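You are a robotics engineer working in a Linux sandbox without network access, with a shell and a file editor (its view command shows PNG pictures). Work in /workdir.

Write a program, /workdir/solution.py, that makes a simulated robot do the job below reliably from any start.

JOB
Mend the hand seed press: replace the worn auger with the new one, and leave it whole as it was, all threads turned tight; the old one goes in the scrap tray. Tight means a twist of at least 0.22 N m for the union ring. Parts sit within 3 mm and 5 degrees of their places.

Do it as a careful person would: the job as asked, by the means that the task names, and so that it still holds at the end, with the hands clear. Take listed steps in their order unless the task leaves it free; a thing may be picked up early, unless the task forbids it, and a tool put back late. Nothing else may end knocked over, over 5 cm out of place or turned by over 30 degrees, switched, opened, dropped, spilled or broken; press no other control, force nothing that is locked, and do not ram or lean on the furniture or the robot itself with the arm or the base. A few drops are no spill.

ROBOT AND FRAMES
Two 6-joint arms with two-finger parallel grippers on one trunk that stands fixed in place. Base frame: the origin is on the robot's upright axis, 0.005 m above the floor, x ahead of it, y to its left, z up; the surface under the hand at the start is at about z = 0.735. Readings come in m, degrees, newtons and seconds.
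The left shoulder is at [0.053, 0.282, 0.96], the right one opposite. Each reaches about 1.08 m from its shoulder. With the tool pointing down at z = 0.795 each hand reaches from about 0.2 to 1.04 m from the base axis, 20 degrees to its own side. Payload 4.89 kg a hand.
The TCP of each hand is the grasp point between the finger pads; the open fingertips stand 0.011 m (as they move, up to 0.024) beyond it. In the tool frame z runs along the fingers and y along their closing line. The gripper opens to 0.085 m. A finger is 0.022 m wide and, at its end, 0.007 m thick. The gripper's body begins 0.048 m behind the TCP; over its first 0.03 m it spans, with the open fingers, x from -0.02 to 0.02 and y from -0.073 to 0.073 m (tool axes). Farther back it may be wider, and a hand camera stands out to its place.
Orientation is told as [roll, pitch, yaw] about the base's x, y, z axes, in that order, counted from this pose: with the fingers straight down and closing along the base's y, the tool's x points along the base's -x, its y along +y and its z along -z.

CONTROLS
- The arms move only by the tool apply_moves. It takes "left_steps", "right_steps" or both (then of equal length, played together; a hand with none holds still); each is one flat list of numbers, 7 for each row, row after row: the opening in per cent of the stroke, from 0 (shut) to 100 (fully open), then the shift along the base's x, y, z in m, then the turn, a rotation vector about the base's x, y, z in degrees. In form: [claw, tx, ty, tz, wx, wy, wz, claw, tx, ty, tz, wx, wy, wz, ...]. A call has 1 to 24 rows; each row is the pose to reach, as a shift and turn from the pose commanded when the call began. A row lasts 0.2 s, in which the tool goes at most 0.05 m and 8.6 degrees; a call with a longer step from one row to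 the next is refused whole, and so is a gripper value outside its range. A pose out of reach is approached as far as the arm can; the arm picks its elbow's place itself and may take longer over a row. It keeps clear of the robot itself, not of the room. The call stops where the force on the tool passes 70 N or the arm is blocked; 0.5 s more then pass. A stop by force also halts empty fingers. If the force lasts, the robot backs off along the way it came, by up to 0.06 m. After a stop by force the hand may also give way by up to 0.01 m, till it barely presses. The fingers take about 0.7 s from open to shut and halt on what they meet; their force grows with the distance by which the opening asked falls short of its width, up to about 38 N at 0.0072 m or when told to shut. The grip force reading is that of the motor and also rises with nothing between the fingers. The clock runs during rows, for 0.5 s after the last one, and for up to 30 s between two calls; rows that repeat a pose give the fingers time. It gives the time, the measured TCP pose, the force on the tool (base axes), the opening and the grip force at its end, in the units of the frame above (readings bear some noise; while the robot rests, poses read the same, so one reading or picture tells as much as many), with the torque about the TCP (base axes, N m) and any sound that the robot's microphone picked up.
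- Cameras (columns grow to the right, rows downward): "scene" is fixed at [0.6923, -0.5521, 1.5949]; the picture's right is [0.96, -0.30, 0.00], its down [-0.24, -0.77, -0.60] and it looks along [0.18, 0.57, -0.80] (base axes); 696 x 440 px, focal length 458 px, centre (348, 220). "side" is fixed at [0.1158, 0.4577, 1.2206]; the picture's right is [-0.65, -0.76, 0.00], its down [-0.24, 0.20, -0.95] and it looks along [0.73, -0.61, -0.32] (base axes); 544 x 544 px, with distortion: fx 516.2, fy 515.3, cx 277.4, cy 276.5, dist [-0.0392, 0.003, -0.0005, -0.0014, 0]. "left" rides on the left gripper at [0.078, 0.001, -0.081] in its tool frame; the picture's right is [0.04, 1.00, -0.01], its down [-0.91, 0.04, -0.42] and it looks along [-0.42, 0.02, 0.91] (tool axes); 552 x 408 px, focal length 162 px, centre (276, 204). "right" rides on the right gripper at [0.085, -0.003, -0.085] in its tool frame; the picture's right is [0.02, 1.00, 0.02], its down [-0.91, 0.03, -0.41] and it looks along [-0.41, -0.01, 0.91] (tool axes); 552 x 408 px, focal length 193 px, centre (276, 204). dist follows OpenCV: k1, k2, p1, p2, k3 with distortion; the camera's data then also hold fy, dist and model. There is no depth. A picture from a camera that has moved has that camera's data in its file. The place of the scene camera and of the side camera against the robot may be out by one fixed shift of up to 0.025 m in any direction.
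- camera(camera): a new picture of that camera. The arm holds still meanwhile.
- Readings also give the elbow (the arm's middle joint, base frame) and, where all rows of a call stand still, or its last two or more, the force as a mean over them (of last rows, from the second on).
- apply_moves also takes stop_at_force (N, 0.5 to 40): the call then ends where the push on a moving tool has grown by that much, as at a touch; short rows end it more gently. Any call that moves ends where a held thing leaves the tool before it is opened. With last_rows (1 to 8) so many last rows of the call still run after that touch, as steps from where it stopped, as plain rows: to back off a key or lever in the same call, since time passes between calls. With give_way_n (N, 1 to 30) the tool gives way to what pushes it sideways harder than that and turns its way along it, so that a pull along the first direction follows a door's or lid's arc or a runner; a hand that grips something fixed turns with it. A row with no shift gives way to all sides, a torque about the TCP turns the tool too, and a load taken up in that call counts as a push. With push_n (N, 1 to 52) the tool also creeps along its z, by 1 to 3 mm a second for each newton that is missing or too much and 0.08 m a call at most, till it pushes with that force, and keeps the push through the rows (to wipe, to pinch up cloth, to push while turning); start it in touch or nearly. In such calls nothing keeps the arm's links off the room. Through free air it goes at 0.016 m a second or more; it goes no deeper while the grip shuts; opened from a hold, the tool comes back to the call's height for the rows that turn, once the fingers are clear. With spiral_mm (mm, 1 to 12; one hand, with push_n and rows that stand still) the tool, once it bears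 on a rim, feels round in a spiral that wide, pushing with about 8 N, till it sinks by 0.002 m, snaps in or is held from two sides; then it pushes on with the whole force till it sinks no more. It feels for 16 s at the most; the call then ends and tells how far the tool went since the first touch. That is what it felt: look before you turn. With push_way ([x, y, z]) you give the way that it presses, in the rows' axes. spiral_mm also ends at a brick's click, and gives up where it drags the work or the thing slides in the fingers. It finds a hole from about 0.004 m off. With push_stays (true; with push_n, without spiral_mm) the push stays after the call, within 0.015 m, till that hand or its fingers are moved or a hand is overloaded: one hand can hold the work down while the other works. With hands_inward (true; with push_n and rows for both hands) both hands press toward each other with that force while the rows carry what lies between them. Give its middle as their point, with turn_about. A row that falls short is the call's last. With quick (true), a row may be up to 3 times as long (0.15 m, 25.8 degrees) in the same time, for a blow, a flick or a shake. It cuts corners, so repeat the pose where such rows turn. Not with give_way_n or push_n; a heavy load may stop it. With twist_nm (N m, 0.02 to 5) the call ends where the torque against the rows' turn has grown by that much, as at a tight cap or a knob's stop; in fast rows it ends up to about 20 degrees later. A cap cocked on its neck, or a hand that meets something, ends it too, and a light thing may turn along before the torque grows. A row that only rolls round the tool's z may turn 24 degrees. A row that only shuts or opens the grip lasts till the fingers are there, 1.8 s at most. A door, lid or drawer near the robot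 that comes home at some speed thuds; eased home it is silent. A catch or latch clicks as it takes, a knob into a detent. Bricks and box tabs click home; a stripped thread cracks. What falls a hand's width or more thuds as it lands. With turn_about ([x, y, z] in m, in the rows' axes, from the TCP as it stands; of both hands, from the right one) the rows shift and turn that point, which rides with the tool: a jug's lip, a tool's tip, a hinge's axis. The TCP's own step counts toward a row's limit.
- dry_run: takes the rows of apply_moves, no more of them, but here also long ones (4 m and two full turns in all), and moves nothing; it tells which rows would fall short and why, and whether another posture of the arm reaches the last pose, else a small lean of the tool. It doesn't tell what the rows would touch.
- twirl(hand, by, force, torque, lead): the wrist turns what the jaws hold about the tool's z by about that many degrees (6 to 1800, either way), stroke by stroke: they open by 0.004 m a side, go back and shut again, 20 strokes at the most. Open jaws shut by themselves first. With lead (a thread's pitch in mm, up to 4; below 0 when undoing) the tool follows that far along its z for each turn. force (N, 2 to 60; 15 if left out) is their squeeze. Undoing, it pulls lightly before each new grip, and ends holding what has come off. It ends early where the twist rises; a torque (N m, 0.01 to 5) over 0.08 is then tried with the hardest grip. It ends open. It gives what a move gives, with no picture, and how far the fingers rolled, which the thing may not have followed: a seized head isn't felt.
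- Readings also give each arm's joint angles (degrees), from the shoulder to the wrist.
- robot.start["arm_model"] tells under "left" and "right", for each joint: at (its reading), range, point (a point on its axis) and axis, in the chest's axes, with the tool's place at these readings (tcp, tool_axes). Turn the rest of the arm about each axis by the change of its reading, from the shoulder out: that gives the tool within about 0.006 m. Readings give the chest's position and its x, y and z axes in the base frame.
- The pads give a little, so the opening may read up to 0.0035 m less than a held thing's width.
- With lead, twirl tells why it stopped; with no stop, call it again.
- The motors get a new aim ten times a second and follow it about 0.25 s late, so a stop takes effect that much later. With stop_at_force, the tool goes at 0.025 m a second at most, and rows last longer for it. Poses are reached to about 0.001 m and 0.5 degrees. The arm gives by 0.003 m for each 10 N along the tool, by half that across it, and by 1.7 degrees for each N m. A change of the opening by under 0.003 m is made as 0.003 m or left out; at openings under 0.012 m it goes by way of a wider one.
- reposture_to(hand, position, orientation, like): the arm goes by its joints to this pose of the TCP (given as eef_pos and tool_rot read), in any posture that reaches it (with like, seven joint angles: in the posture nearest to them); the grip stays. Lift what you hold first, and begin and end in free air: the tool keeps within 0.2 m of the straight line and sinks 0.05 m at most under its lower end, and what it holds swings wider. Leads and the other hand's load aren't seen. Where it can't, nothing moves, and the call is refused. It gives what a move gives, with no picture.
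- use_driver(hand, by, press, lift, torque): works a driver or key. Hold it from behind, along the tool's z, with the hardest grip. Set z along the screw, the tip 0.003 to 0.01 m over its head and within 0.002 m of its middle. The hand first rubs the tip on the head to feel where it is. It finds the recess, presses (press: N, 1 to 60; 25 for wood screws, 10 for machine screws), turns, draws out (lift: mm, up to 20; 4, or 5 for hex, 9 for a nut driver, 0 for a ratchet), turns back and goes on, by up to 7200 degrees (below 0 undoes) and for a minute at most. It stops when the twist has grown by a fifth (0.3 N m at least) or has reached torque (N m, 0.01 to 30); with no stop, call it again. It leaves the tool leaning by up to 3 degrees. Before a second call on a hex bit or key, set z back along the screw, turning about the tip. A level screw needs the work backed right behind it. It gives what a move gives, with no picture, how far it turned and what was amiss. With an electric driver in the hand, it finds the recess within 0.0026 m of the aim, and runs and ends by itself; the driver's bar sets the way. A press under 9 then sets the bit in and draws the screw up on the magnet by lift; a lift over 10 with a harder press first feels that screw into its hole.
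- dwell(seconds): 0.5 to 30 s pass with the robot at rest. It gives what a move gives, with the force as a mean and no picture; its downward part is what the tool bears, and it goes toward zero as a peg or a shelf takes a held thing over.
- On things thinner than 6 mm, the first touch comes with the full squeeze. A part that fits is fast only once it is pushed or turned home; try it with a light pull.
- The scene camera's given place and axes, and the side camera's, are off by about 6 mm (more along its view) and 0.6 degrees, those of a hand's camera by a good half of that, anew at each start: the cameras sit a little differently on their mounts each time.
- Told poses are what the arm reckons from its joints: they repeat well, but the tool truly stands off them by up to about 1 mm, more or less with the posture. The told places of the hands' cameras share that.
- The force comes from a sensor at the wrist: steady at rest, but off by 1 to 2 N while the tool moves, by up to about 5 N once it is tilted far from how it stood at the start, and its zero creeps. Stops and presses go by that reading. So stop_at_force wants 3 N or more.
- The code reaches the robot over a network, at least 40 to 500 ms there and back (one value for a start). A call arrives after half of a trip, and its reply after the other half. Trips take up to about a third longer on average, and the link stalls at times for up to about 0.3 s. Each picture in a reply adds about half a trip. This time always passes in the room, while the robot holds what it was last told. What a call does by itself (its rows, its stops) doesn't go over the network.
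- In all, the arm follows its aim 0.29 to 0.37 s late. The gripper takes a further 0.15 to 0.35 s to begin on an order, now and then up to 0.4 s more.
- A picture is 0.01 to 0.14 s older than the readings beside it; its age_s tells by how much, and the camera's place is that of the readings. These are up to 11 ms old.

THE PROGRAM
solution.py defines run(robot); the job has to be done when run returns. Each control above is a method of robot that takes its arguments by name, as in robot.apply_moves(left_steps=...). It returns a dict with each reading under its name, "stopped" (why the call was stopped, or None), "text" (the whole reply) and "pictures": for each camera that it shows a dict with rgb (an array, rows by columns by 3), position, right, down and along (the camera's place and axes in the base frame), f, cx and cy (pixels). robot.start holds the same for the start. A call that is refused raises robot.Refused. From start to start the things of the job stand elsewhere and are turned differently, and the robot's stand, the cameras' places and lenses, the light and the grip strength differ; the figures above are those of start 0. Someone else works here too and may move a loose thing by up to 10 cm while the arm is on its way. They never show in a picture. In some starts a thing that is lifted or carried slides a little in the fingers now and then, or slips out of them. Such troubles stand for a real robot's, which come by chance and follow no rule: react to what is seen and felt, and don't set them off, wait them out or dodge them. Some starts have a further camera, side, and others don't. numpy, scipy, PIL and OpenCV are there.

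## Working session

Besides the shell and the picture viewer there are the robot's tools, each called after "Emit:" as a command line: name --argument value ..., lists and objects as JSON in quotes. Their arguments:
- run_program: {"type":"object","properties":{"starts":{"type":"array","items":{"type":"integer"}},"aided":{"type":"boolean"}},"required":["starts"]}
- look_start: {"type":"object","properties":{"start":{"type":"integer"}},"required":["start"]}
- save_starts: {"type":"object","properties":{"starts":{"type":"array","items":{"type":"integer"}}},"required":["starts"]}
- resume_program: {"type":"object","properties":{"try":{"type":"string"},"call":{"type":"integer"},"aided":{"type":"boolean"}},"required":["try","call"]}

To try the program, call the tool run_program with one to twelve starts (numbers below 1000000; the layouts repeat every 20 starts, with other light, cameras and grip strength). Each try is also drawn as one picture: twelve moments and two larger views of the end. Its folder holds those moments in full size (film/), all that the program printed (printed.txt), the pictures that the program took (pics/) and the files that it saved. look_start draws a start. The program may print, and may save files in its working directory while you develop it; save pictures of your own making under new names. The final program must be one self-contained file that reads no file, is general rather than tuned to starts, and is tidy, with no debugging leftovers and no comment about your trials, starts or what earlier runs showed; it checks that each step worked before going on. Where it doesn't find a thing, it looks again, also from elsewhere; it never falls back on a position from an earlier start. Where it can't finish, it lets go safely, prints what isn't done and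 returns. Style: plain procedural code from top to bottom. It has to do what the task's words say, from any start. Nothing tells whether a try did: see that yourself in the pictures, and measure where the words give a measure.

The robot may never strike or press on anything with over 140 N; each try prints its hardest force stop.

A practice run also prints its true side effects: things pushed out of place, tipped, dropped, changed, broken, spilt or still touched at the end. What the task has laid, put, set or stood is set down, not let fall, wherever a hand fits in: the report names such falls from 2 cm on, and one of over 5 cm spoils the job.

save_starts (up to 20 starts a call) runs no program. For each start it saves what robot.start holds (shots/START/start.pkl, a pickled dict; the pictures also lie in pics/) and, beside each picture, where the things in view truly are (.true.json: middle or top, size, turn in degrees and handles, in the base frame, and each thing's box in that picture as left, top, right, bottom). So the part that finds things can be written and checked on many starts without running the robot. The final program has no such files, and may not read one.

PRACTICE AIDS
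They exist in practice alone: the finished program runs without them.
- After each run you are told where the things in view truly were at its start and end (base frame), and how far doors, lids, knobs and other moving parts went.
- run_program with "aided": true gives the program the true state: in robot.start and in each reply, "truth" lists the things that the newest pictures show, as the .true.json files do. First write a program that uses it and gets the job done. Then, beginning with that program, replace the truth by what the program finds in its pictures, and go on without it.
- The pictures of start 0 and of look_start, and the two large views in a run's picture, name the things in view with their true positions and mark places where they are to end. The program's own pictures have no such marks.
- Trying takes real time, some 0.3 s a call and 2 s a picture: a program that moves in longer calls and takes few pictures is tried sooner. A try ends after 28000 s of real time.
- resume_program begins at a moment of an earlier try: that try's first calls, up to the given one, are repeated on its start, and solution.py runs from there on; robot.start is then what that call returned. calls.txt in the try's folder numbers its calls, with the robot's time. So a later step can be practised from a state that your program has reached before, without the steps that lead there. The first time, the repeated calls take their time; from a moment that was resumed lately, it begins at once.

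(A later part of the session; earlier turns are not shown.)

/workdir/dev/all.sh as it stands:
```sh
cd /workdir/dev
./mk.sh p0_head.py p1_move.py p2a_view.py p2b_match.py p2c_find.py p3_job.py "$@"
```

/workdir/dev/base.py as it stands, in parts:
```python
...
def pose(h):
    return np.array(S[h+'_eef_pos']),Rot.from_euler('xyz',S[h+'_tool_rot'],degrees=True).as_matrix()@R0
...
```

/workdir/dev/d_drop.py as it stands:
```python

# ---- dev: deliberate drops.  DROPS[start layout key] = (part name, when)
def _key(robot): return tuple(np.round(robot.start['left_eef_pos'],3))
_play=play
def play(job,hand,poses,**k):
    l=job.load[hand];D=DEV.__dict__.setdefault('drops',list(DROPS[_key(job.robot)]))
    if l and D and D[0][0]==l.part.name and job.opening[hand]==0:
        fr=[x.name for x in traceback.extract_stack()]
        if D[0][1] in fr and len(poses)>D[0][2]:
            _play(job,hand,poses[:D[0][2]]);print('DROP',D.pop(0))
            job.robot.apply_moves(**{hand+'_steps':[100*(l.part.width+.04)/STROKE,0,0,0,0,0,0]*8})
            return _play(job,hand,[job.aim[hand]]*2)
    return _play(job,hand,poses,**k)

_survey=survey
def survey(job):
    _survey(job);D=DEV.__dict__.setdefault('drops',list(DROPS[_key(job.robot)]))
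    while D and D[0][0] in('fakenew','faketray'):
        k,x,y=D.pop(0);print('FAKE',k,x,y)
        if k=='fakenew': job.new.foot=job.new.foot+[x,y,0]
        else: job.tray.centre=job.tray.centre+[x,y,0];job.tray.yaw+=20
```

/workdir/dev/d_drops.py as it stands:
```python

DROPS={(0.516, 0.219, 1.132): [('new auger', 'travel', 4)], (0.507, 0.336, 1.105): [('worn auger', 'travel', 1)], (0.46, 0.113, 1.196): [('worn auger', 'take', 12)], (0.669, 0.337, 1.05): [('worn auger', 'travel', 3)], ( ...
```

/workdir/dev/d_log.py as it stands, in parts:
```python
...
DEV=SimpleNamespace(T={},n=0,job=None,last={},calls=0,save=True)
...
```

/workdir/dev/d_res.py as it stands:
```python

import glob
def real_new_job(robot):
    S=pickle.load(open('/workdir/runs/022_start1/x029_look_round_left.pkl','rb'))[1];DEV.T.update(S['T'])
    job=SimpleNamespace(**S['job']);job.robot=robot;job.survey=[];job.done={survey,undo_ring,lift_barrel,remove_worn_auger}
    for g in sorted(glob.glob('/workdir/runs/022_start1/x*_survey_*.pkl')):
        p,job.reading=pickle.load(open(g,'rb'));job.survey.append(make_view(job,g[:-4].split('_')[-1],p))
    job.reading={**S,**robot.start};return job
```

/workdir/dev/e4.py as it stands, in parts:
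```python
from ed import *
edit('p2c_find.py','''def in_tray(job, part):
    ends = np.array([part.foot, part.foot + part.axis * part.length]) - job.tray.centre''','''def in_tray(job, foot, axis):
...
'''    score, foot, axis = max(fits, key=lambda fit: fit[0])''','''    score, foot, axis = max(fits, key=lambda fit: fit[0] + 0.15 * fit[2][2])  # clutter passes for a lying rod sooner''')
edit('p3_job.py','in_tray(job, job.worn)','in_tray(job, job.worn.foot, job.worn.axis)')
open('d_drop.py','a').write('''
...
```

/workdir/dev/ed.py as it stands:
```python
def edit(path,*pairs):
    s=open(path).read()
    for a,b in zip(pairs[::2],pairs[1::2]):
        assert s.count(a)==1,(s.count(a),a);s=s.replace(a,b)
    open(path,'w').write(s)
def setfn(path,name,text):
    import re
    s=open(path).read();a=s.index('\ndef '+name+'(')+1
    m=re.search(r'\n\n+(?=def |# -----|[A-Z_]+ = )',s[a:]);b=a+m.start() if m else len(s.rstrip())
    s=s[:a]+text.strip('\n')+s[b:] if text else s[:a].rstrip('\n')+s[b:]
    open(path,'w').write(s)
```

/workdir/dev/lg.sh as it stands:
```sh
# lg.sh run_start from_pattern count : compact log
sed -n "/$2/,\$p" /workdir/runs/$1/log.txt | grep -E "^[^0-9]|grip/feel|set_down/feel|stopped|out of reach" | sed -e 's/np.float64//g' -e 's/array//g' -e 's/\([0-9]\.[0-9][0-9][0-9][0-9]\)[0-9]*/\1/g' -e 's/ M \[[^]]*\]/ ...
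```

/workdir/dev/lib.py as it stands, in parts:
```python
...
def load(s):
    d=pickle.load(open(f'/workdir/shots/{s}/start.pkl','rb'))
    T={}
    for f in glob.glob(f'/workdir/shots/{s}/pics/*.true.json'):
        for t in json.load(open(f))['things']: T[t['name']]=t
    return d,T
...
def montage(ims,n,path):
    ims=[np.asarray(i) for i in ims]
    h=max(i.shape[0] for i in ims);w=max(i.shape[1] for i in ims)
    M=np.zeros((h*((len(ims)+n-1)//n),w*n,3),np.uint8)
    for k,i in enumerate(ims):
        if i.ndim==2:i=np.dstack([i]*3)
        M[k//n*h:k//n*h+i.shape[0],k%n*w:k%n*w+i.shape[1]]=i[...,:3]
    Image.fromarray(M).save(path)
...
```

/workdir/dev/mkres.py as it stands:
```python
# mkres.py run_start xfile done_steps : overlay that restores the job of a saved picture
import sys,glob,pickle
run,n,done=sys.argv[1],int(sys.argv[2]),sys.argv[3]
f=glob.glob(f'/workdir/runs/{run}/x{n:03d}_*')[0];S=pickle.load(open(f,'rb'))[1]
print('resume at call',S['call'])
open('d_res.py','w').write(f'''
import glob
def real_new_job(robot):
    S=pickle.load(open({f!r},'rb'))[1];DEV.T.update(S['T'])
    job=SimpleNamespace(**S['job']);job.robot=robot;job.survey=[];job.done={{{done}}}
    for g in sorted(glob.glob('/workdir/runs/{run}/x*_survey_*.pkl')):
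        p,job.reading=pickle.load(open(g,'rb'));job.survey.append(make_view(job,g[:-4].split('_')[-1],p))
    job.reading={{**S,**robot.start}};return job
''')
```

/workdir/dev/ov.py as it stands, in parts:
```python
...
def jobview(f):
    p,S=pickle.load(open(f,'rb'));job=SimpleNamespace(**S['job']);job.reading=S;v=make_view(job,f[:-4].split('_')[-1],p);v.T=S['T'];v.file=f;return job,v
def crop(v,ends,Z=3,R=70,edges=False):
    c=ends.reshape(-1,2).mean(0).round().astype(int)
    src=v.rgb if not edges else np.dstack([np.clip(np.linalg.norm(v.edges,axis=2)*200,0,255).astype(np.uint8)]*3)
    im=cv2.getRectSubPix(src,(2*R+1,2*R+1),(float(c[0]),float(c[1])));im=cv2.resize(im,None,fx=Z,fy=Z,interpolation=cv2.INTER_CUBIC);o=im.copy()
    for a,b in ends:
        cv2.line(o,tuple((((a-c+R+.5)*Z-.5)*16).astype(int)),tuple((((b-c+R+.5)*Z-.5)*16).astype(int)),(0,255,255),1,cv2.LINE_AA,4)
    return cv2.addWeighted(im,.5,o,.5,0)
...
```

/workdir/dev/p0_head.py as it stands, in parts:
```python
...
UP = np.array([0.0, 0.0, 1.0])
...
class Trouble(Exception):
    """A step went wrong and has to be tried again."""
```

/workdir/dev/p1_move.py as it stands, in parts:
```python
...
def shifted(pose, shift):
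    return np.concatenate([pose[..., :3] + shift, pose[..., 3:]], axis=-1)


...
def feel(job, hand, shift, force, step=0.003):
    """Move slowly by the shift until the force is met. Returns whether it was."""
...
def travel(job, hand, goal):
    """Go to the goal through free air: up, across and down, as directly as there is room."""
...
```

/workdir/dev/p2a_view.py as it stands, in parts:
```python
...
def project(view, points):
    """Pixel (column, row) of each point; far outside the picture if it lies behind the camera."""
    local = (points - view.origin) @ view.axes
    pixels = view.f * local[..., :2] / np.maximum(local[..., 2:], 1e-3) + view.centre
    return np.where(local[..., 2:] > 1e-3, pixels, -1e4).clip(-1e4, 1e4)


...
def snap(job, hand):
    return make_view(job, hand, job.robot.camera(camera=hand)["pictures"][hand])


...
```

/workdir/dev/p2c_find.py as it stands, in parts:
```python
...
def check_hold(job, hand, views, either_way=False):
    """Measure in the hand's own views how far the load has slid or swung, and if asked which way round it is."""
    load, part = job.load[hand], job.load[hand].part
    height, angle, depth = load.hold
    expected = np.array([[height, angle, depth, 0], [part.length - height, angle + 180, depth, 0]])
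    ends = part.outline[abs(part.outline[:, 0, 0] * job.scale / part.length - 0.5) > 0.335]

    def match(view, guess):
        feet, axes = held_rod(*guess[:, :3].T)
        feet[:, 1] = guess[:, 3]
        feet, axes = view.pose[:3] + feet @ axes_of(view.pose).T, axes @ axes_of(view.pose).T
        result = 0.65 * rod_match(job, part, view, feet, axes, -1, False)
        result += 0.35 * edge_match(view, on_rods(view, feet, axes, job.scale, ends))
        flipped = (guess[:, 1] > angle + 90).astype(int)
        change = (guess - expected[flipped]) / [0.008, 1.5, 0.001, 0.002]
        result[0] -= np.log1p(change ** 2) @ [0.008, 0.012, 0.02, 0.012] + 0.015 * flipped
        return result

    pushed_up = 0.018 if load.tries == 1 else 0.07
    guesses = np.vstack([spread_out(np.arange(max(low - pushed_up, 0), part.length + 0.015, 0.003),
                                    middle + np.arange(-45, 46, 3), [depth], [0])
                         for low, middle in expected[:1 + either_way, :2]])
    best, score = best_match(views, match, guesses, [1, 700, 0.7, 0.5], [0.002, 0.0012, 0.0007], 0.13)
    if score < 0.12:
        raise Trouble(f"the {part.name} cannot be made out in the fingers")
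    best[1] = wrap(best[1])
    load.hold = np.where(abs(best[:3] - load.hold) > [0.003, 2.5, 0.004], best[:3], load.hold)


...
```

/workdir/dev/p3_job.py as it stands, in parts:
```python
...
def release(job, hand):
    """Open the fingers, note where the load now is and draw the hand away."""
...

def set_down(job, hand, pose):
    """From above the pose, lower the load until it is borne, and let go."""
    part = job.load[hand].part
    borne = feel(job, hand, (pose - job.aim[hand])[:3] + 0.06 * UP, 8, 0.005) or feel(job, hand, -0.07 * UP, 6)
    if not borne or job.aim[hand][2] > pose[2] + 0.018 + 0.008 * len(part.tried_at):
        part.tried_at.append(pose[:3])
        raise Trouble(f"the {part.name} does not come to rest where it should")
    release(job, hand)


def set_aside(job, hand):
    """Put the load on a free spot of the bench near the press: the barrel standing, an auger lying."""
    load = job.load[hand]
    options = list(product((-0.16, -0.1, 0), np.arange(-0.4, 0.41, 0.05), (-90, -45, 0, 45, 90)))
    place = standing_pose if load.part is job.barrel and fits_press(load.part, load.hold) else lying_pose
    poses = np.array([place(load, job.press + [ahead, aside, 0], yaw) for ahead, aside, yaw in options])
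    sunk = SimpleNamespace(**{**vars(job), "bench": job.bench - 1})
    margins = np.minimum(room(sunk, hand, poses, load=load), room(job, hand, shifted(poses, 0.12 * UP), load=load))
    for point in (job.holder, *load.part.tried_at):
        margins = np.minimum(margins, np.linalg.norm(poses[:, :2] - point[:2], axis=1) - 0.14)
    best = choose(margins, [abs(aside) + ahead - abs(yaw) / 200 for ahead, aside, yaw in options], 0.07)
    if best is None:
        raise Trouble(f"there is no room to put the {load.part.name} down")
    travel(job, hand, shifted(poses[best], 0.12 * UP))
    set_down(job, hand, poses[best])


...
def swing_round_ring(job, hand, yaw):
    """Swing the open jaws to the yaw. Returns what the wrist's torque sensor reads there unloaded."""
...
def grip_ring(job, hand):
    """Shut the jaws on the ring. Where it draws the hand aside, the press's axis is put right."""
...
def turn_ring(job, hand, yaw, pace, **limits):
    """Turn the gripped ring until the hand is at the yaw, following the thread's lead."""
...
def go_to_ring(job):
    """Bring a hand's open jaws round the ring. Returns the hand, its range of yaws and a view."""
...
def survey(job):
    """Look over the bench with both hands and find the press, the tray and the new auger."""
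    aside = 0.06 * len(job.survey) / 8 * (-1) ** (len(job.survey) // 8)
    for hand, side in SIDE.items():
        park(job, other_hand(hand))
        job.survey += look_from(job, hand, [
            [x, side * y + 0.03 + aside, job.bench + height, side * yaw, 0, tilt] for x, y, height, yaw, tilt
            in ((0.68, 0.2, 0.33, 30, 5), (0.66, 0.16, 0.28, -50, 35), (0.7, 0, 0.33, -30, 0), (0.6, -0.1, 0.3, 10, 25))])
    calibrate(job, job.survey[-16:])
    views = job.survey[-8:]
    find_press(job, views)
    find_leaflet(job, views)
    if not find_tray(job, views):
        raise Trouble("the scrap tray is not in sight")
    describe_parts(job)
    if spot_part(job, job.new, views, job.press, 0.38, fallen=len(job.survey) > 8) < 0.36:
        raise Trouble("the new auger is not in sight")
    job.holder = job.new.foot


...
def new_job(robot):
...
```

```bash
cd /workdir/dev; cat > /tmp/e.py <<'E'
import sys;sys.path.insert(0,'/workdir/dev')
from ed import *
F='p2c_find.py';J='p3_job.py'
setfn(J,'set_down','''
def set_down(job, hand, pose):
    """Lower the load to the pose until it is borne, and let go."""
    part = job.load[hand].part
    travel(job, hand, shifted(pose, 0.1 * UP))
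    borne = feel(job, hand, -0.04 * UP, 8, 0.005) or feel(job, hand, -0.069 * UP, 6)
    if not borne or job.aim[hand][2] > pose[2] + 0.018 + 0.008 * len(part.tried_at):
        part.tried_at.append(pose[:3])
        raise Trouble(f"the {part.name} does not come to rest where it should")
    release(job, hand)
''')
edit(J,'''    travel(job, hand, shifted(poses[best], 0.12 * UP))
''','','shifted(poses, 0.12 * UP), load=load','shifted(poses, 0.1 * UP), load=load',
'fallen=len(job.survey) > 8) < 0.36','fallen=len(job.survey) > 16) < 0.3')
E
python /tmp/e.py; ls ../runs/027_start110 | grep -E "tighten|go_to_ring"; grep -E "wind_up" ../runs/027_start110/log.txt | tail -12 | sed -e 's/  */ /g' | cut -c1-170
cat > e8.py <<'E'

def real_run(robot):
    job=new_job(robot)
    hand,low,high,_=go_to_ring(job)
    for way in (-1,1):
        mid=(low+high)/2
        z=swing_round_ring(job,hand,mid);grip_ring(job,hand);o=[]
        for k in range(1,15):
            turn_ring(job,hand,mid+way*k*1.0,.6);t=job.reading[hand+'_wrist_torque'][2]-z
            snap(job,hand);o.append('%.2f/%d'%(t,DEV.T['union ring']['yaw']))
            if way<0 and t>.33:break
        print('way',way,*o[:7]);print('way',way,*o[7:])
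E
```

```text
x009_go_to_ring_right.pkl
x033_go_to_ring_right.pkl
x034_tighten_ring_right.pkl
249 647.1 r wind_up_ring/swing_round_ring/set_jaws [0.8024, -0.0501, 0.8262] [0.0, -50.7, 71.3] F [2.1, 1.0, 1.1] M [-0.2, 0.21, 0.18] g 0.0751 0.0
250 650.4 r tighten_ring/wind_up_ring/swing_round_ring [0.7986, -0.0454, 0.827] [-0.4, -51.4, 1.5] F [2.4, 0.7, 0.6] M [-0.06, 0.26, -0.1] g 0.0751 0.1
251 652.0 r tighten_ring/wind_up_ring/swing_round_ring [0.7985, -0.0451, 0.8261] [0.0, -50.7, 1.3] F [2.5, 0.5, 0.2] M [-0.04, 0.22, -0.07] g 0.0751 0.1
252 653.5 r wind_up_ring/swing_round_ring/set_jaws [0.7985, -0.0451, 0.8261] [0.0, -50.7, 1.3] F [2.7, 0.8, 0.3] M [-0.05, 0.25, -0.09] g 0.0751 0.0
253 655.9 r tighten_ring/wind_up_ring/swing_round_ring [0.7993, -0.0484, 0.827] [-0.2, -51.0, 35.8] F [2.8, 1.2, 0.5] M [-0.14, 0.25, 0.06] g 0.0751 0.0
254 657.4 r tighten_ring/wind_up_ring/swing_round_ring [0.7993, -0.0485, 0.8259] [-0.2, -51.0, 35.8] F [2.8, 0.7, 0.5] M [-0.11, 0.24, 0.1] g 0.0751 0.0
255 660.2 r wind_up_ring/grip_ring/set_jaws [0.7991, -0.0483, 0.8259] [-0.2, -51.1, 35.8] F [4.9, 0.7, 0.5] M [0.13, 0.29, 0.31] g 0.0568 26.6
256 662.0 r tighten_ring/wind_up_ring/turn_ring [0.7992, -0.0482, 0.8259] [-0.2, -51.0, 35.6] F [4.8, -0.9, 0.8] M [0.13, 0.36, 0.86] g 0.0568 27.2
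257 663.7 r tighten_ring/wind_up_ring/turn_ring [0.7997, -0.0478, 0.826] [0.0, -50.9, 34.1] F [3.7, -2.5, 0.8] M [-0.02, 0.22, 0.89] g 0.0568 26.2
# wind_up_ring [] True -4
```

```bash
cd /workdir/dev; python mkres.py 027_start110 9 survey; python mkres.py 027_start110 34 survey; sh all.sh d_log.py d_res.py e8.py
```

```text
resume at call 20
resume at call 262
1589 ../solution.py
```

Emit:
resume_program --try "027_start110" --call 262 --aided true

```text
start 110: the program ran to its end; ended at 729 s after 41 calls; force stops 0; side effects: sp ring is still touched; picture: runs/028_start110/film.png
truly, at the start (base frame, m): new auger middle [0.801, 0.142, 0.822], turned -33.0 degrees; press barrel middle [0.805, -0.044, 0.87], turned -95.0 degrees; union ring middle [0.805, -0.044, 0.817], turned -95.0 degrees; scrap top [0.755, -0.256, 0.748], turned -79.0 degrees; scrap tray middle [0.755, -0.256, 0.763], turned -79.0 degrees
truly, at the end (base frame, m): new auger middle [0.805, -0.045, 0.828], turned -94.0 degrees; press barrel middle [0.805, -0.044, 0.87], turned -96.0 degrees; union ring middle [0.805, -0.044, 0.817], turned -49.0 degrees; worn auger middle [0.755, -0.257, 0.76], turned 11.0 degrees; scrap top [0.755, -0.256, 0.748], turned -79.0 degrees; scrap tray middle [0.755, -0.256, 0.763], turned -79.0 degrees; auger holder middle [0.827, 0.169, 0.767], turned -134.0 degrees; press leaflet middle [1.05, -0.186, 0.879], turned -100.0 degrees
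way -1 0.43/-63
way -1
way 1 -0.27/-62 -0.38/-61 -0.35/-61 -0.35/-59 -0.33/-58 -0.30/-58 -0.31/-56
way 1 -0.28/-55 -0.27/-54 -0.27/-53 -0.24/-52 -0.22/-51 -0.21/-50 -0.21/-49
```

```bash
cd /workdir/dev; cat > /tmp/e.py <<'E'
import sys;sys.path.insert(0,'/workdir/dev')
from ed import *
F='p2c_find.py';J='p3_job.py'
edit(F,'''    pushed_up = 0.018 if load.tries == 1 else 0.07
''','''    pushed_up, swing = 0.018 if load.tries == 1 else 0.07, 90 if either_way else 45
''','middle + np.arange(-45, 46, 3)','middle + np.arange(-swing, swing + 1, 3)')
E
python /tmp/e.py; python mkdrop.py "{10:[('barrel','travel',3)],13:[('barrel','travel',8)],15:[('barrel','take',17)],16:[('barrel','travel',1)],17:[('barrel','travel',14)],0:[('barrel','travel',5)]}"; sh all.sh d_log.py d_err.py d_drops.py d_drop.py
```

```text
1624 ../solution.py
```

Emit:
run_program --starts '[10,13,15,16,17,0]' --aided true

```text
start 10: the program ran to its end; ended at 2478 s after 834 calls; force stops 0; side effects: none; picture: runs/029_start10/film.png
truly, at the start (base frame, m): new auger middle [0.801, 0.142, 0.822], turned -33.0 degrees; press barrel middle [0.805, -0.044, 0.87], turned -95.0 degrees; union ring middle [0.805, -0.044, 0.817], turned -95.0 degrees; scrap top [0.755, -0.256, 0.748], turned -79.0 degrees; scrap tray middle [0.755, -0.256, 0.763], turned -79.0 degrees
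truly, at the end (base frame, m): new auger middle [0.804, -0.045, 0.828], turned -95.0 degrees; press barrel middle [0.866, -0.09, 0.768], turned -58.0 degrees; union ring middle [0.821, -0.115, 0.78], turned 84.0 degrees; worn auger middle [0.761, -0.256, 0.759], turned 11.0 degrees; scrap top [0.755, -0.256, 0.748], turned -79.0 degrees
Trouble: the left hand cannot find the barrel within its reach
Trouble: the left hand cannot find the barrel within its reach
Trouble: the right hand cannot find the barrel within its reach
Trouble: the left hand cannot find the barrel within its reach
Trouble: the left hand cannot find the barrel within its reach
Trouble: the right hand cannot find the barrel within its reach
Trouble: the left hand cannot find the barrel within its reach
Not done: put the barrel back; tighten the union ring; leave the worn auger in the scrap tray

start 13: the program ran to its end; ended at 1027 s after 489 calls; force stops 0; side effects: none; picture: runs/029_start13/film.png
truly, at the start (base frame, m): new auger middle [0.76, 0.174, 0.82], turned 29.0 degrees; press barrel middle [0.705, -0.002, 0.866], turned -95.0 degrees; union ring middle [0.705, -0.002, 0.814], turned -95.0 degrees; scrap top [0.619, -0.191, 0.746], turned -89.0 degrees; scrap tray middle [0.619, -0.191, 0.759], turned -89.0 degrees; auger holder middle [0.748, 0.21, 0.766], turned -72.0 degrees; press leaflet middle [0.947, -0.061, 0.872], turned -83.0 degrees
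truly, at the end (base frame, m): new auger middle [0.705, -0.001, 0.826], turned -4.0 degrees; press barrel middle [0.705, -0.002, 0.866], turned -159.0 degrees; union ring middle [0.705, -0.002, 0.814], turned -73.0 degrees; worn auger middle [0.619, -0.193, 0.757], turned -180.0 degrees; scrap top [0.619, -0.192, 0.746], turned -89.0 degrees; auger holder middle [0.748, 0.21, 0.766], turned -72.0 degrees
Trouble: the barrel slipped out of the fingers
   INHAND CHANGED 408.1 new auger [12.1  0.7 17.2] tilt 0 yaw -5.0 tool [  0.6995   0.0008   0.8494 
Trouble: the barrel does not sit down on the press
Trouble: the barrel is stuck
   INHAND CHANGED 562.2 press barrel [32.  -0.4 29.5] tilt 0 yaw -160.0 tool [ 0.7025 -0.0021  0.910
Trouble: the barrel is stuck
Trouble: the worn auger was not yet in the scrap tray
The press is mended.

start 15: the program ran to its end; ended at 696 s after 341 calls; force stops 0; side effects: none; picture: runs/029_start15/film.png
truly, at the start (base frame, m): new auger middle [0.767, 0.364, 0.804], turned 47.0 degrees; press barrel middle [0.659, 0.175, 0.848], turned -83.0 degrees; union ring middle [0.659, 0.175, 0.799], turned -83.0 degrees; scrap top [0.573, -0.001, 0.736], turned -79.0 degrees; scrap tray middle [0.573, -0.001, 0.749], turned -79.0 degrees; auger holder middle [0.735, 0.38, 0.754], turned -26.0 degrees
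truly, at the end (base frame, m): new auger middle [0.658, 0.175, 0.81], turned 7.0 degrees; press barrel middle [0.659, 0.176, 0.848], turned -84.0 degrees; union ring middle [0.659, 0.175, 0.799], turned -73.0 degrees; worn auger middle [0.575, -0.003, 0.746], turned -169.0 degrees; scrap top [0.573, -0.001, 0.736], turned -79.0 degrees; auger holder middle [0.735, 0.38, 0.754], turned -26.0 degrees
DROP ('barrel', 'take', 17)
   INHAND CHANGED 244.0 press barrel [64.5  0.7 56.8] tilt 0 yaw -90.0 tool [ 0.657   0.1734  0.9339
Trouble: the barrel slipped out of the fingers
Trouble: the barrel is stuck
The press is mended.

start 16: the program ran to its end; ended at 1052 s after 426 calls; force stops 0; side effects: none; picture: runs/029_start16/film.png
truly, at the start (base frame, m): new auger middle [0.954, 0.105, 0.822], turned 148.0 degrees; press barrel middle [0.832, 0.027, 0.872], turned -90.0 degrees; union ring middle [0.832, 0.027, 0.816], turned -90.0 degrees; scrap top [0.772, -0.216, 0.744], turned -53.0 degrees; scrap tray middle [0.772, -0.216, 0.758], turned -53.0 degrees
truly, at the end (base frame, m): new auger middle [0.832, 0.027, 0.829], turned 90.0 degrees; press barrel middle [0.772, -0.066, 0.767], turned 21.0 degrees; union ring middle [0.779, -0.073, 0.769], turned 34.0 degrees; worn auger middle [0.771, -0.215, 0.756], turned -144.0 degrees; scrap top [0.772, -0.216, 0.744], turned -53.0 degrees
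Trouble: the barrel is out of reach
Trouble: the barrel slipped out of the fingers
Trouble: the left hand cannot find the barrel within its reach
Trouble: the left hand cannot find the barrel within its reach
Trouble: the barrel is out of reach
Trouble: the barrel is not between the fingers
Trouble: the barrel is not between the fingers
Not done: put the barrel back; tighten the union ring; leave the worn auger in the scrap tray

start 17: the program ran to its end; ended at 1374 s after 495 calls; force stops 0; side effects: none; picture: runs/029_start17/film.png
truly, at the start (base frame, m): new auger middle [0.718, 0.139, 0.817], turned 158.0 degrees; press barrel middle [0.689, -0.034, 0.867], turned -88.0 degrees; union ring middle [0.689, -0.034, 0.81], turned -88.0 degrees; scrap top [0.647, -0.32, 0.738], turned -84.0 degrees; scrap tray middle [0.647, -0.32, 0.752], turned -84.0 degrees
truly, at the end (base frame, m): new auger middle [0.718, 0.139, 0.817], turned 158.0 degrees; press barrel middle [0.624, -0.378, 0.794], turned -102.0 degrees; union ring middle [0.624, -0.378, 0.749], turned 168.0 degrees; worn auger middle [0.689, -0.034, 0.823], turned -88.0 degrees; scrap top [0.646, -0.321, 0.738], turned -84.0 degrees; scrap tray middle [0.646, -0.321, 0.752], turned -84.0 degrees; auger holder middle [0.713, 0.18, 0.758], turned -83.0 degrees
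Trouble: the right hand cannot find the barrel within its reach
Trouble: the right hand cannot find the barrel within its reach
Trouble: the right hand cannot find the barrel within its reach
Trouble: the right hand cannot find the barrel within its reach
Trouble: the left hand cannot find the barrel within its reach
Trouble: the right hand cannot find the barrel within its reach
Trouble: the right hand cannot find the barrel within its reach
Not done: take out the worn auger; fit the new auger; put the barrel back; tighten the union ring; l

start 0: the program ran to its end; ended at 749 s after 344 calls; force stops 15, the hardest at 762 N; side effects: sp barrel is still touched; sp ring is still touched; picture: runs/029_start0/film.png
truly, at the start (base frame, m): new auger middle [0.795, 0.256, 0.818], turned -170.0 degrees; press barrel middle [0.774, 0.044, 0.869], turned -89.0 degrees; union ring middle [0.774, 0.044, 0.812], turned -89.0 degrees; scrap top [0.703, -0.181, 0.739], turned -119.0 degrees; scrap tray middle [0.703, -0.181, 0.751], turned -119.0 degrees
truly, at the end (base frame, m): new auger middle [0.776, 0.045, 0.825], turned -177.0 degrees; press barrel middle [0.777, 0.045, 0.869], turned 88.0 degrees; union ring middle [0.775, 0.045, 0.812], turned 28.0 degrees; worn auger middle [0.697, -0.194, 0.751], turned -17.0 degrees; scrap top [0.697, -0.194, 0.739], turned -120.0 degrees; press leaflet middle [1.079, 0.07, 0.865], turned -69.0 degrees; scrap tray middle [0.697, -0.194, 0.751], turned -120.0 degrees; auger holder middle [0.77, 0.288, 0.76], turned -53.0 degrees
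Trouble: the right arm has no free way
Trouble: the right arm has no free way
Trouble: the right arm has no free way
Trouble: the right arm has no free way
Trouble: the right arm has no free way
Trouble: the right arm has no free way
Trouble: the right arm has no free way
Not done: tighten the union ring; leave the worn auger in the scrap tray
```

```bash
cd /workdir; sh dev/lg.sh 029_start0 "DROP" 80 150 | grep -v "plan_grip\|worn auger\|new auger" | head -32; grep -m1 -B7 -A3 "stops so far" runs/029_start0/log.txt | sed -e 's/  */ /g' | cut -c1-290
```

```text
DROP ('barrel', 'travel', 5)
 INHAND CHANGED 353.3 press barrel [169.2 36. 202.4] tilt 86 yaw -33.0 tool [ 0.7518 -0.0779 1.0265 12.4537 0.128 50.2002] gap 0.0759
 MOVED 353.3 scrap [0.703, -0.181, 0.739] [0.697, -0.194, 0.739] -119.0 -120.0 None
 MOVED 353.3 scrap tray [0.703, -0.181, 0.751] [0.697, -0.194, 0.751] -119.0 -120.0 0
Trouble: the barrel slipped out of the fingers
# refine_part [0.17] barrel False [-15.5 75. 102.7] tilt 0.2/86
# spot_part [0.43 0.7 0.42] barrel [-137.8 -219.4 -4.6] tilt 85.2/86
# refine_part [0.4] barrel False [-137.8 -219.4 -4.6] tilt 85.2/86
# spot_part [0.32 0.67 0.32] barrel [ 1.6 3.2 -0.5] tilt 87.9/86
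# refine_part [0.56] barrel True [ 1.2 2.9 -0.6] tilt 89.7/86
205 430.0 r grip/feel/play [0.7651, 0.0399, 0.8425] [-0.1, -55.1, 25.2] F [0.6, -0.9, 0.9] g 0.0571 0.0
# find_tray [0.46] True [0.9 0.2 0.3] -0.0
# find_tray [0.43] True [1.2 0.1 0.3] 0.2
221 457.1 r set_down/feel/play [0.7037, -0.1774, 0.82] [0.0, 34.8, 72.3] F [-0.1, 0.5, -3.5] g 0.0232 37.8
222 462.1 r set_down/feel/play [0.7039, -0.1772, 0.7652] [0.0, 34.8, 72.3] F [-1.3, 1.0, -2.0] g 0.0232 37.6 row 22 : TOUCH 
234 487.0 l grip/feel/play [0.7899, 0.2551, 0.8357] [-0.2, -50.7, -4.7] F [-1.1, 0.2, 0.7] g 0.0571 0.0
# free_sweep [] left [-73. 37.]
247 514.8 l lower_onto_press/feel/play [0.7721, 0.0479, 0.8536] [0.8, -50.0, -73.9] F [0.6, -0.1, -1.9] g 0.0232 37.5 row 6 : TOUCH th
# lower_onto_press [] True 10.7
253 527.9 l fit_new_auger/feel/play [0.7668, 0.043, 0.8463] [-0.1, -50.1, 6.4] F [2.5, 3.8, -2.2] g 0.0235 37.5 row 4 : TOUCH th
# refine_part [0.57] barrel True [ 1.5 2.9 -0.6] tilt 89.8/86
# reach_round_lying [] True [ 0.0521 90.0567 0.0117]
 INHAND first 569.8 press barrel [-1.7 -0.9 11.9] tilt 86 yaw -33.0 tool [ 0.7894 -0.0331 0.8679 60.9014 0.2 0.4 ] gap 0.0344
# check_hold [0.24] barrel hold [-1.4 33.9 7.7] err [3. 1. 0.2] 86
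Trouble: the barrel needs another grip to be stood on the press
278 585.1 r set_down/feel/play [0.613, 0.0464, 0.8375] [-0.1, 6.0, -89.8] F [-0.4, -0.5, -5.8] g 0.0344 37.9
279 590.9 r set_down/feel/play [0.6135, 0.0466, 0.7728] [0.0, 6.4, -89.9] F [0.4, 0.0, -4.4] g 0.0344 37.8 row 24 : TOUCH 
# refine_part [0.66] barrel True [ 0.5 -10.7 7.7] tilt 89.3/98
# reach_round_lying [] True [ 0.0516 62.8518 0.0121]
 INHAND first 626.9 press barrel [ 2.1 0.7 22.4] tilt 98 yaw -172.0 tool [ 0.6144 0.0332 0.8662 -89.4 0. -26.1 ] gap 0.0344
# check_hold [0.34] barrel hold [-1.7 13. 8. ] err [10.3 -0.7 8. ] 98
# check_hold [0.25] barrel hold [ 4.5 13. 8. ] err [-8.8 0.3 6.4] 9
303 643.5 r lower_onto_press/feel/play [0.7662, 0.0517, 0.9378] [0.1, -63.5, -44.1] F [0.6, -0.5, -3.8] M [-0.04, -0.22, -0.07] g 0.0344 38.1 stopped in row 21 (right hand): TOUCH 
304 660.6 r refit_barrel/lower_onto_press/play [0.7682, 0.0563, 0.9314] [-4.2, -63.5, -42.3] F [-1.9, -0.3, -2.5] M [0.07, -0.12, 0.0] g 0.0344 37.7 the right tool went since the first touch: [0.0024, 0.0036, -0.006] stopped in row 2 (right hand): it sank and bears again, or is held from t
305 662.0 r lower_onto_press/feel/play [0.7679, 0.0563, 0.9293] [-3.9, -63.9, -42.6] F [-2.1, 0.8, -7.4] M [0.02, -0.22, -0.1] g 0.0344 37.7 stopped in row 3 (right hand): TOUCH t
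306 668.1 r refit_barrel/lower_onto_press/play [0.7664, 0.0559, 0.9217] [-3.4, -64.5, -42.2] F [-1.2, -0.3, -3.8] M [0.05, -0.12, -0.03] g 0.0339 37.5 the right tool went since the first touch: [-0.0014, -0.0007, -0.0072] stopped in row 2 (right hand): it sank and bears again, or is held f
307 671.2 r lower_onto_press/feel/play [0.7643, 0.0572, 0.891] [-3.3, -64.4, -42.3] F [-2.8, 1.6, -5.2] M [0.22, 0.13, -0.15] g 0.0339 37.6 stopped in row 12 (right hand): TOUCH 
308 680.5 r refit_barrel/lower_onto_press/play [0.7605, 0.056, 0.8823] [0.2, -65.2, -45.3] F [0.5, 1.1, -2.2] M [0.1, -0.02, -0.12] g 0.0344 37.7 right hand out of reach, approached as far as the arm can: row 2 (row 2: the arm would meet the robot's body; short by 0.0 m and 0.0 degrees) th
# lower_onto_press [] True 5.8
309 683.5 r square_barrel/set_jaws/play [0.7813, 0.0444, 0.8665] [69.4, -69.8, -120.6] F [100.8, -134.0, -176.5] M [-3.77, -20.26, 6.53] g 0.0484 0.2 stops so far: 1, the hardest at 714 N stopped in row 1 (right hand): the force on the tool passed its limit at 714 N (the readings are from 
 INHAND CHANGED 683.5 press barrel [-10.8 2. -6.1] tilt 2 yaw 114.0 tool [ 0.7813 0.0444 0.8665 -52.4266 18.8577 82.6239] gap 0.0484
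 INHAND CHANGED 683.5 press barrel [-6.8 -0.6 -2.6] tilt 3 yaw 136.0 tool [ 0.7813 0.0444 0.8665 -52.4266 18.8577 82.6239] gap 0.0484
310 683.5 PIC 67 square_barrel right
```

```bash
cd /workdir; grep -E "^30[89] " runs/029_start0/log.txt | cut -c130-900; python - <<'E'
import pickle,glob
for n in (65,66,67):
    f=glob.glob(f'/workdir/runs/029_start0/x{n:03d}*')[0];S=pickle.load(open(f,'rb'))[1];print(f[-30:],S['right_joint angles'],S['right_eef_pos'],S['right_tool_rot'],S['right_elbow'])
d=pickle.load(open('/workdir/shots/0/start.pkl','rb'));print(d['arm_model']['right'])
E
grep -h "out of reach" runs/0{19,2}*/log.txt | grep -v "^Trouble" | sed -e 's/F \[.*g 0.[0-9]* [0-9.]*//' | cut -c1-250 | head
```

```text
2] g 0.0344 37.7 right hand out of reach, approached as far as the arm can: row 2 (row 2: the arm would meet the robot's body; short by 0.0 m and 0.0 degrees) the right tool went since the first touch: [-0.0037, -0.0016, -0.0031] stopped in row 2 (right hand): it sank and bears again, or is held from two sides; the commanded pose is now the measured one
, 6.53] g 0.0484 0.2 stops so far: 1, the hardest at 714 N stopped in row 1 (right hand): the force on the tool passed its limit at 714 N (the readings are from after the stop); the commanded pose is now the m
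065_hover_over_press_right.pkl [38.4, 49.8, 0.0, 61.9, 144.8, 147.1, 52.2] [0.765, 0.0502, 1.0341] [0.1, -62.9, -32.3] [0.3098, -0.2131, 1.234]
066_hover_over_press_right.pkl [39.2, 54.3, 0.0, 51.5, 119.0, 152.3, 75.2] [0.7662, 0.0518, 1.0137] [0.0, -63.1, -44.0] [0.323, -0.196, 1.208]
0/x067_square_barrel_right.pkl [39.5, 75.7, 0.0, 41.9, 119.9, 172.6, 106.1] [0.7813, 0.0444, 0.8665] [69.4, -69.8, -120.6] [0.374, -0.152, 1.065]
{'at': [-0.13, 12.87, 0.0, 80.5, 93.34, 90.05, -0.31], 'range': [[-170.0, 170.0], [-95.0, 112.0], [0.0, 0.0], [2.0, 164.0], [-66.0, 273.0], [-170.0, 170.0], [-175.0, 175.0]], 'point': [[0.06, -0.42, 0.0], [0.0603, -0.282, 0.0], [0.0603, -0.282, 0.0], [0.1547, -0.4132, 0.4143], [0.546, -0.4141, 0.3913], [0.5463, -0.2871, 0.3913], [0.6462, -0.2875, 0.2912]], 'axis': [[0.0, 0.0, 1.0], [0.0023, 1.0, 0.0], [0.0, 0.0, 0.0], [0.0023, 1.0, 0.0], [-0.0023, -1.0, 0.0], [-1.0, 0.0023, 0.0005], [-0.0005, -0.0009, -1.0]], 'slides': [False, False, False, False, False, False, False], 'tcp': [0.6462, -0.2876, 0.1492], 'tool_axes': [[-1.0, -0.003, 0.0005], [-0.003, 1.0, -0.0009], [-0.0005, -0.0009, -1.0]]}
206 488.2 l hover_over_press/travel/play [0.6621, 0.0602, 0.9864] [-140.6, 90.0, 100.3]  left hand out of reach, approached as far as the arm can: row 2 (row 2: joint 5 at its end (1 is at the shoulder); short by 0.009 m and 6.0 degrees)
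210 493.6 l hover_over_press/travel/play [0.6629, 0.0609, 0.9868] [-155.9, 89.9, 85.2]  left hand out of reach, approached as far as the arm can: row 2 (row 2: joint 5 at its end (1 is at the shoulder); short by 0.01 m and 6.0 degrees)
214 499.0 l hover_over_press/travel/play [0.6626, 0.0603, 0.9867] [-90.5, 89.9, 150.8]  left hand out of reach, approached as far as the arm can: row 2 (row 2: joint 5 at its end (1 is at the shoulder); short by 0.009 m and 6.0 degrees)
218 504.3 l hover_over_press/travel/play [0.6622, 0.0596, 0.9865] [53.5, 89.7, -65.4]  left hand out of reach, approached as far as the arm can: row 2 (row 2: joint 5 at its end (1 is at the shoulder); short by 0.01 m and 6.0 degrees)
222 509.6 l hover_over_press/travel/play [0.6622, 0.06, 0.9876] [-133.2, 89.6, 108.1]  left hand out of reach, approached as far as the arm can: row 2 (row 2: joint 5 at its end (1 is at the shoulder); short by 0.009 m and 6.0 degrees)
226 514.8 l hover_over_press/travel/play [0.6618, 0.0601, 0.9869] [-1.3, 89.8, -120.4]  left hand out of reach, approached as far as the arm can: row 2 (row 2: joint 5 at its end (1 is at the shoulder); short by 0.01 m and 6.0 degrees)
230 520.1 l hover_over_press/travel/play [0.6627, 0.0608, 0.9872] [172.5, 89.9, 53.6]  left hand out of reach, approached as far as the arm can: row 2 (row 2: joint 5 at its end (1 is at the shoulder); short by 0.009 m and 6.0 degrees)
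234 525.4 l hover_over_press/travel/play [0.6628, 0.0606, 0.9868] [-37.7, 90.0, -156.7]  left hand out of reach, approached as far as the arm can: row 2 (row 2: joint 5 at its end (1 is at the shoulder); short by 0.009 m and 6.0 degrees)
308 680.5 r refit_barrel/lower_onto_press/play [0.7605, 0.056, 0.8823] [0.2, -65.2, -45.3]  right hand out of reach, approached as far as the arm can: row 2 (row 2: the arm would meet the robot's body; short by 0.0 m and 0.0 degrees) the right tool w
319 706.8 r withdraw/feel/play [0.811, 0.038, 0.8474] [28.3, -75.9, -85.1]  right hand out of reach, approached as far as the arm can: row 1 (row 1: joint 5 at its end (1 is at the shoulder); short by 0.005 m and 0.0 degrees) stops so far: 7, the hargrep: runs/019*/log.txt: No such file or directory
```

```bash
cd /workdir; for s in 10 17; do sh dev/lg.sh 029_start$s "DROP" 30 120 | grep -v "plan_grip\|worn auger\|new auger" | head -11; done; sh dev/lg.sh 029_start16 "DROP" 90 140 | grep -E "barrel|reach_round" | head -22; cd dev; cat > t28.py <<'E'
from t21 import *
ims=[]
for s,idx in ((10,(0,4)),(17,(0,4)),(16,(0,4)),(0,(-2,-1))):
    fs=sorted(glob.glob(f'/workdir/runs/029_start{s}/x*look_over*'))
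    for i in idx:
        job,v=jobview(fs[i]);c=project(v,np.array([[v.T['press barrel']['centre']]*2]));ims.append(crop(v,c,Z=2,R=75))
montage(ims,4,'/tmp/a.png')
E
python t28.py
```

```text
DROP ('barrel', 'travel', 3)
 INHAND CHANGED 236.4 press barrel [150.1 12.5 232.4] tilt 101 yaw -58.0 tool [ 0.7876 -0.1159 1.0324 9.3766 0.0643 50. 
Trouble: the barrel slipped out of the fingers
# refine_part [0.11] barrel False [-61.7 44.8 102. ] tilt 0.1/101
# spot_part [0.28 0.5 0.32] barrel [1.3 0.6 2.1] tilt 98.2/101
# refine_part [0.43] barrel False [1.3 0.6 2.1] tilt 98.2/101
# spot_part [0.36 0.5 0.28] barrel [-57.4 244.2 28.9] tilt 0.0/101
# spot_part [0.31 0.45 0.24] barrel [-50.5 262.9 28.9] tilt 0.0/101
# spot_part [0.3 0.43 0.27] barrel [228.9 140.6 28.9] tilt 0.0/101
Trouble: the right hand cannot find the barrel within its reach
# spot_part [0.27 0.5 0.33] barrel [2.6 1.3 1.5] tilt 96.9/101
DROP ('barrel', 'travel', 14)
 INHAND CHANGED 242.6 press barrel [156.7 -9.3 128.5] tilt 0 yaw -102.0 tool [ 0.6237 -0.3687 0.9966 5.1 0. 50.5 ] gap 0
Trouble: the barrel slipped out of the fingers
# refine_part [0.16] barrel False [ 64.2 344.6 72.9] tilt 0.4/0
# spot_part [0.6 0.62 0.36] barrel [ 0.5 0.6 -4.6] tilt 0.0/0
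# refine_part [0.14] barrel False [ 0.5 0.6 -4.6] tilt 0.0/0
# spot_part [0.32 0.58 0.32] barrel [ 21. 137.6 -34.3] tilt 83.3/0
# refine_part [0.49] barrel False [ 21. 137.6 -34.3] tilt 83.3/0
# spot_part [0.33 0.48 0.3 ] barrel [ 6.5 -22.4 -4.6] tilt 0.0/0
# refine_part [0.07] barrel False [ 6.5 -22.4 -4.6] tilt 0.0/0
# spot_part [0.31 0.48 0.25] barrel [ 91.8 344.4 -7.4] tilt 90.1/0
DROP ('barrel', 'travel', 1)
 INHAND CHANGED 259.0 press barrel [250.9 -54.4 123.4] tilt 86 yaw 29.0 tool [ 0.8244 0.0018 1.039 13.0228 -0.0636 50.5 ] gap 0.0743
Trouble: the barrel slipped out of the fingers
# refine_part [0.13] barrel False [ 58.1 93.1 105.2] tilt 0.3/86
# spot_part [0.41 0.58 0.4 ] barrel [209.8 185.2 0.2] tilt 90.6/86
# refine_part [0.55] barrel True [201. 180.5 9.7] tilt 90.2/86
# refine_part [0.52] barrel True [205.3 182.6 4.2] tilt 90.0/86
Trouble: the barrel is out of reach
# spot_part [0.46 0.63 0.4 ] barrel [187.2 177.2 7.1] tilt 64.1/86
# refine_part [0.65] barrel True [196.3 190. -9. ] tilt 70.6/86
Trouble: the barrel is out of reach
# refine_part [0.54] barrel True [198.1 176.6 -5.6] tilt 62.4/86
Trouble: the barrel is out of reach
# spot_part [0.63 0.66 0.38] barrel [401.6 278.7 28.6] tilt 0.0/86
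# spot_part [0.51 0.6 0.37] barrel [435.5 280.2 28.6] tilt 0.0/86
# spot_part [0.45 0.54 0.36] barrel [380.6 274.4 28.6] tilt 0.0/86
# spot_part [0.35 0.51 0.33] barrel [ 4.4 13.2 5. ] tilt 89.9/86
# refine_part [0.46] barrel True [-2.6 11.2 15.4] tilt 89.8/86
# reach_round_lying [] True [ 0.062 -49.7715 0.0122]
 INHAND first 564.0 press barrel [23.3 -3.4 59.7] tilt 86 yaw 18.0 tool [ 0.7636 -0.043 0.8277 -56.3286 -0.1532 40.0002] gap 0.0
Trouble: the barrel slipped out of the fingers
# spot_part [0.39 0.54 0.4 ] barrel [160.9 248. 6.6] tilt 70.4/86
```

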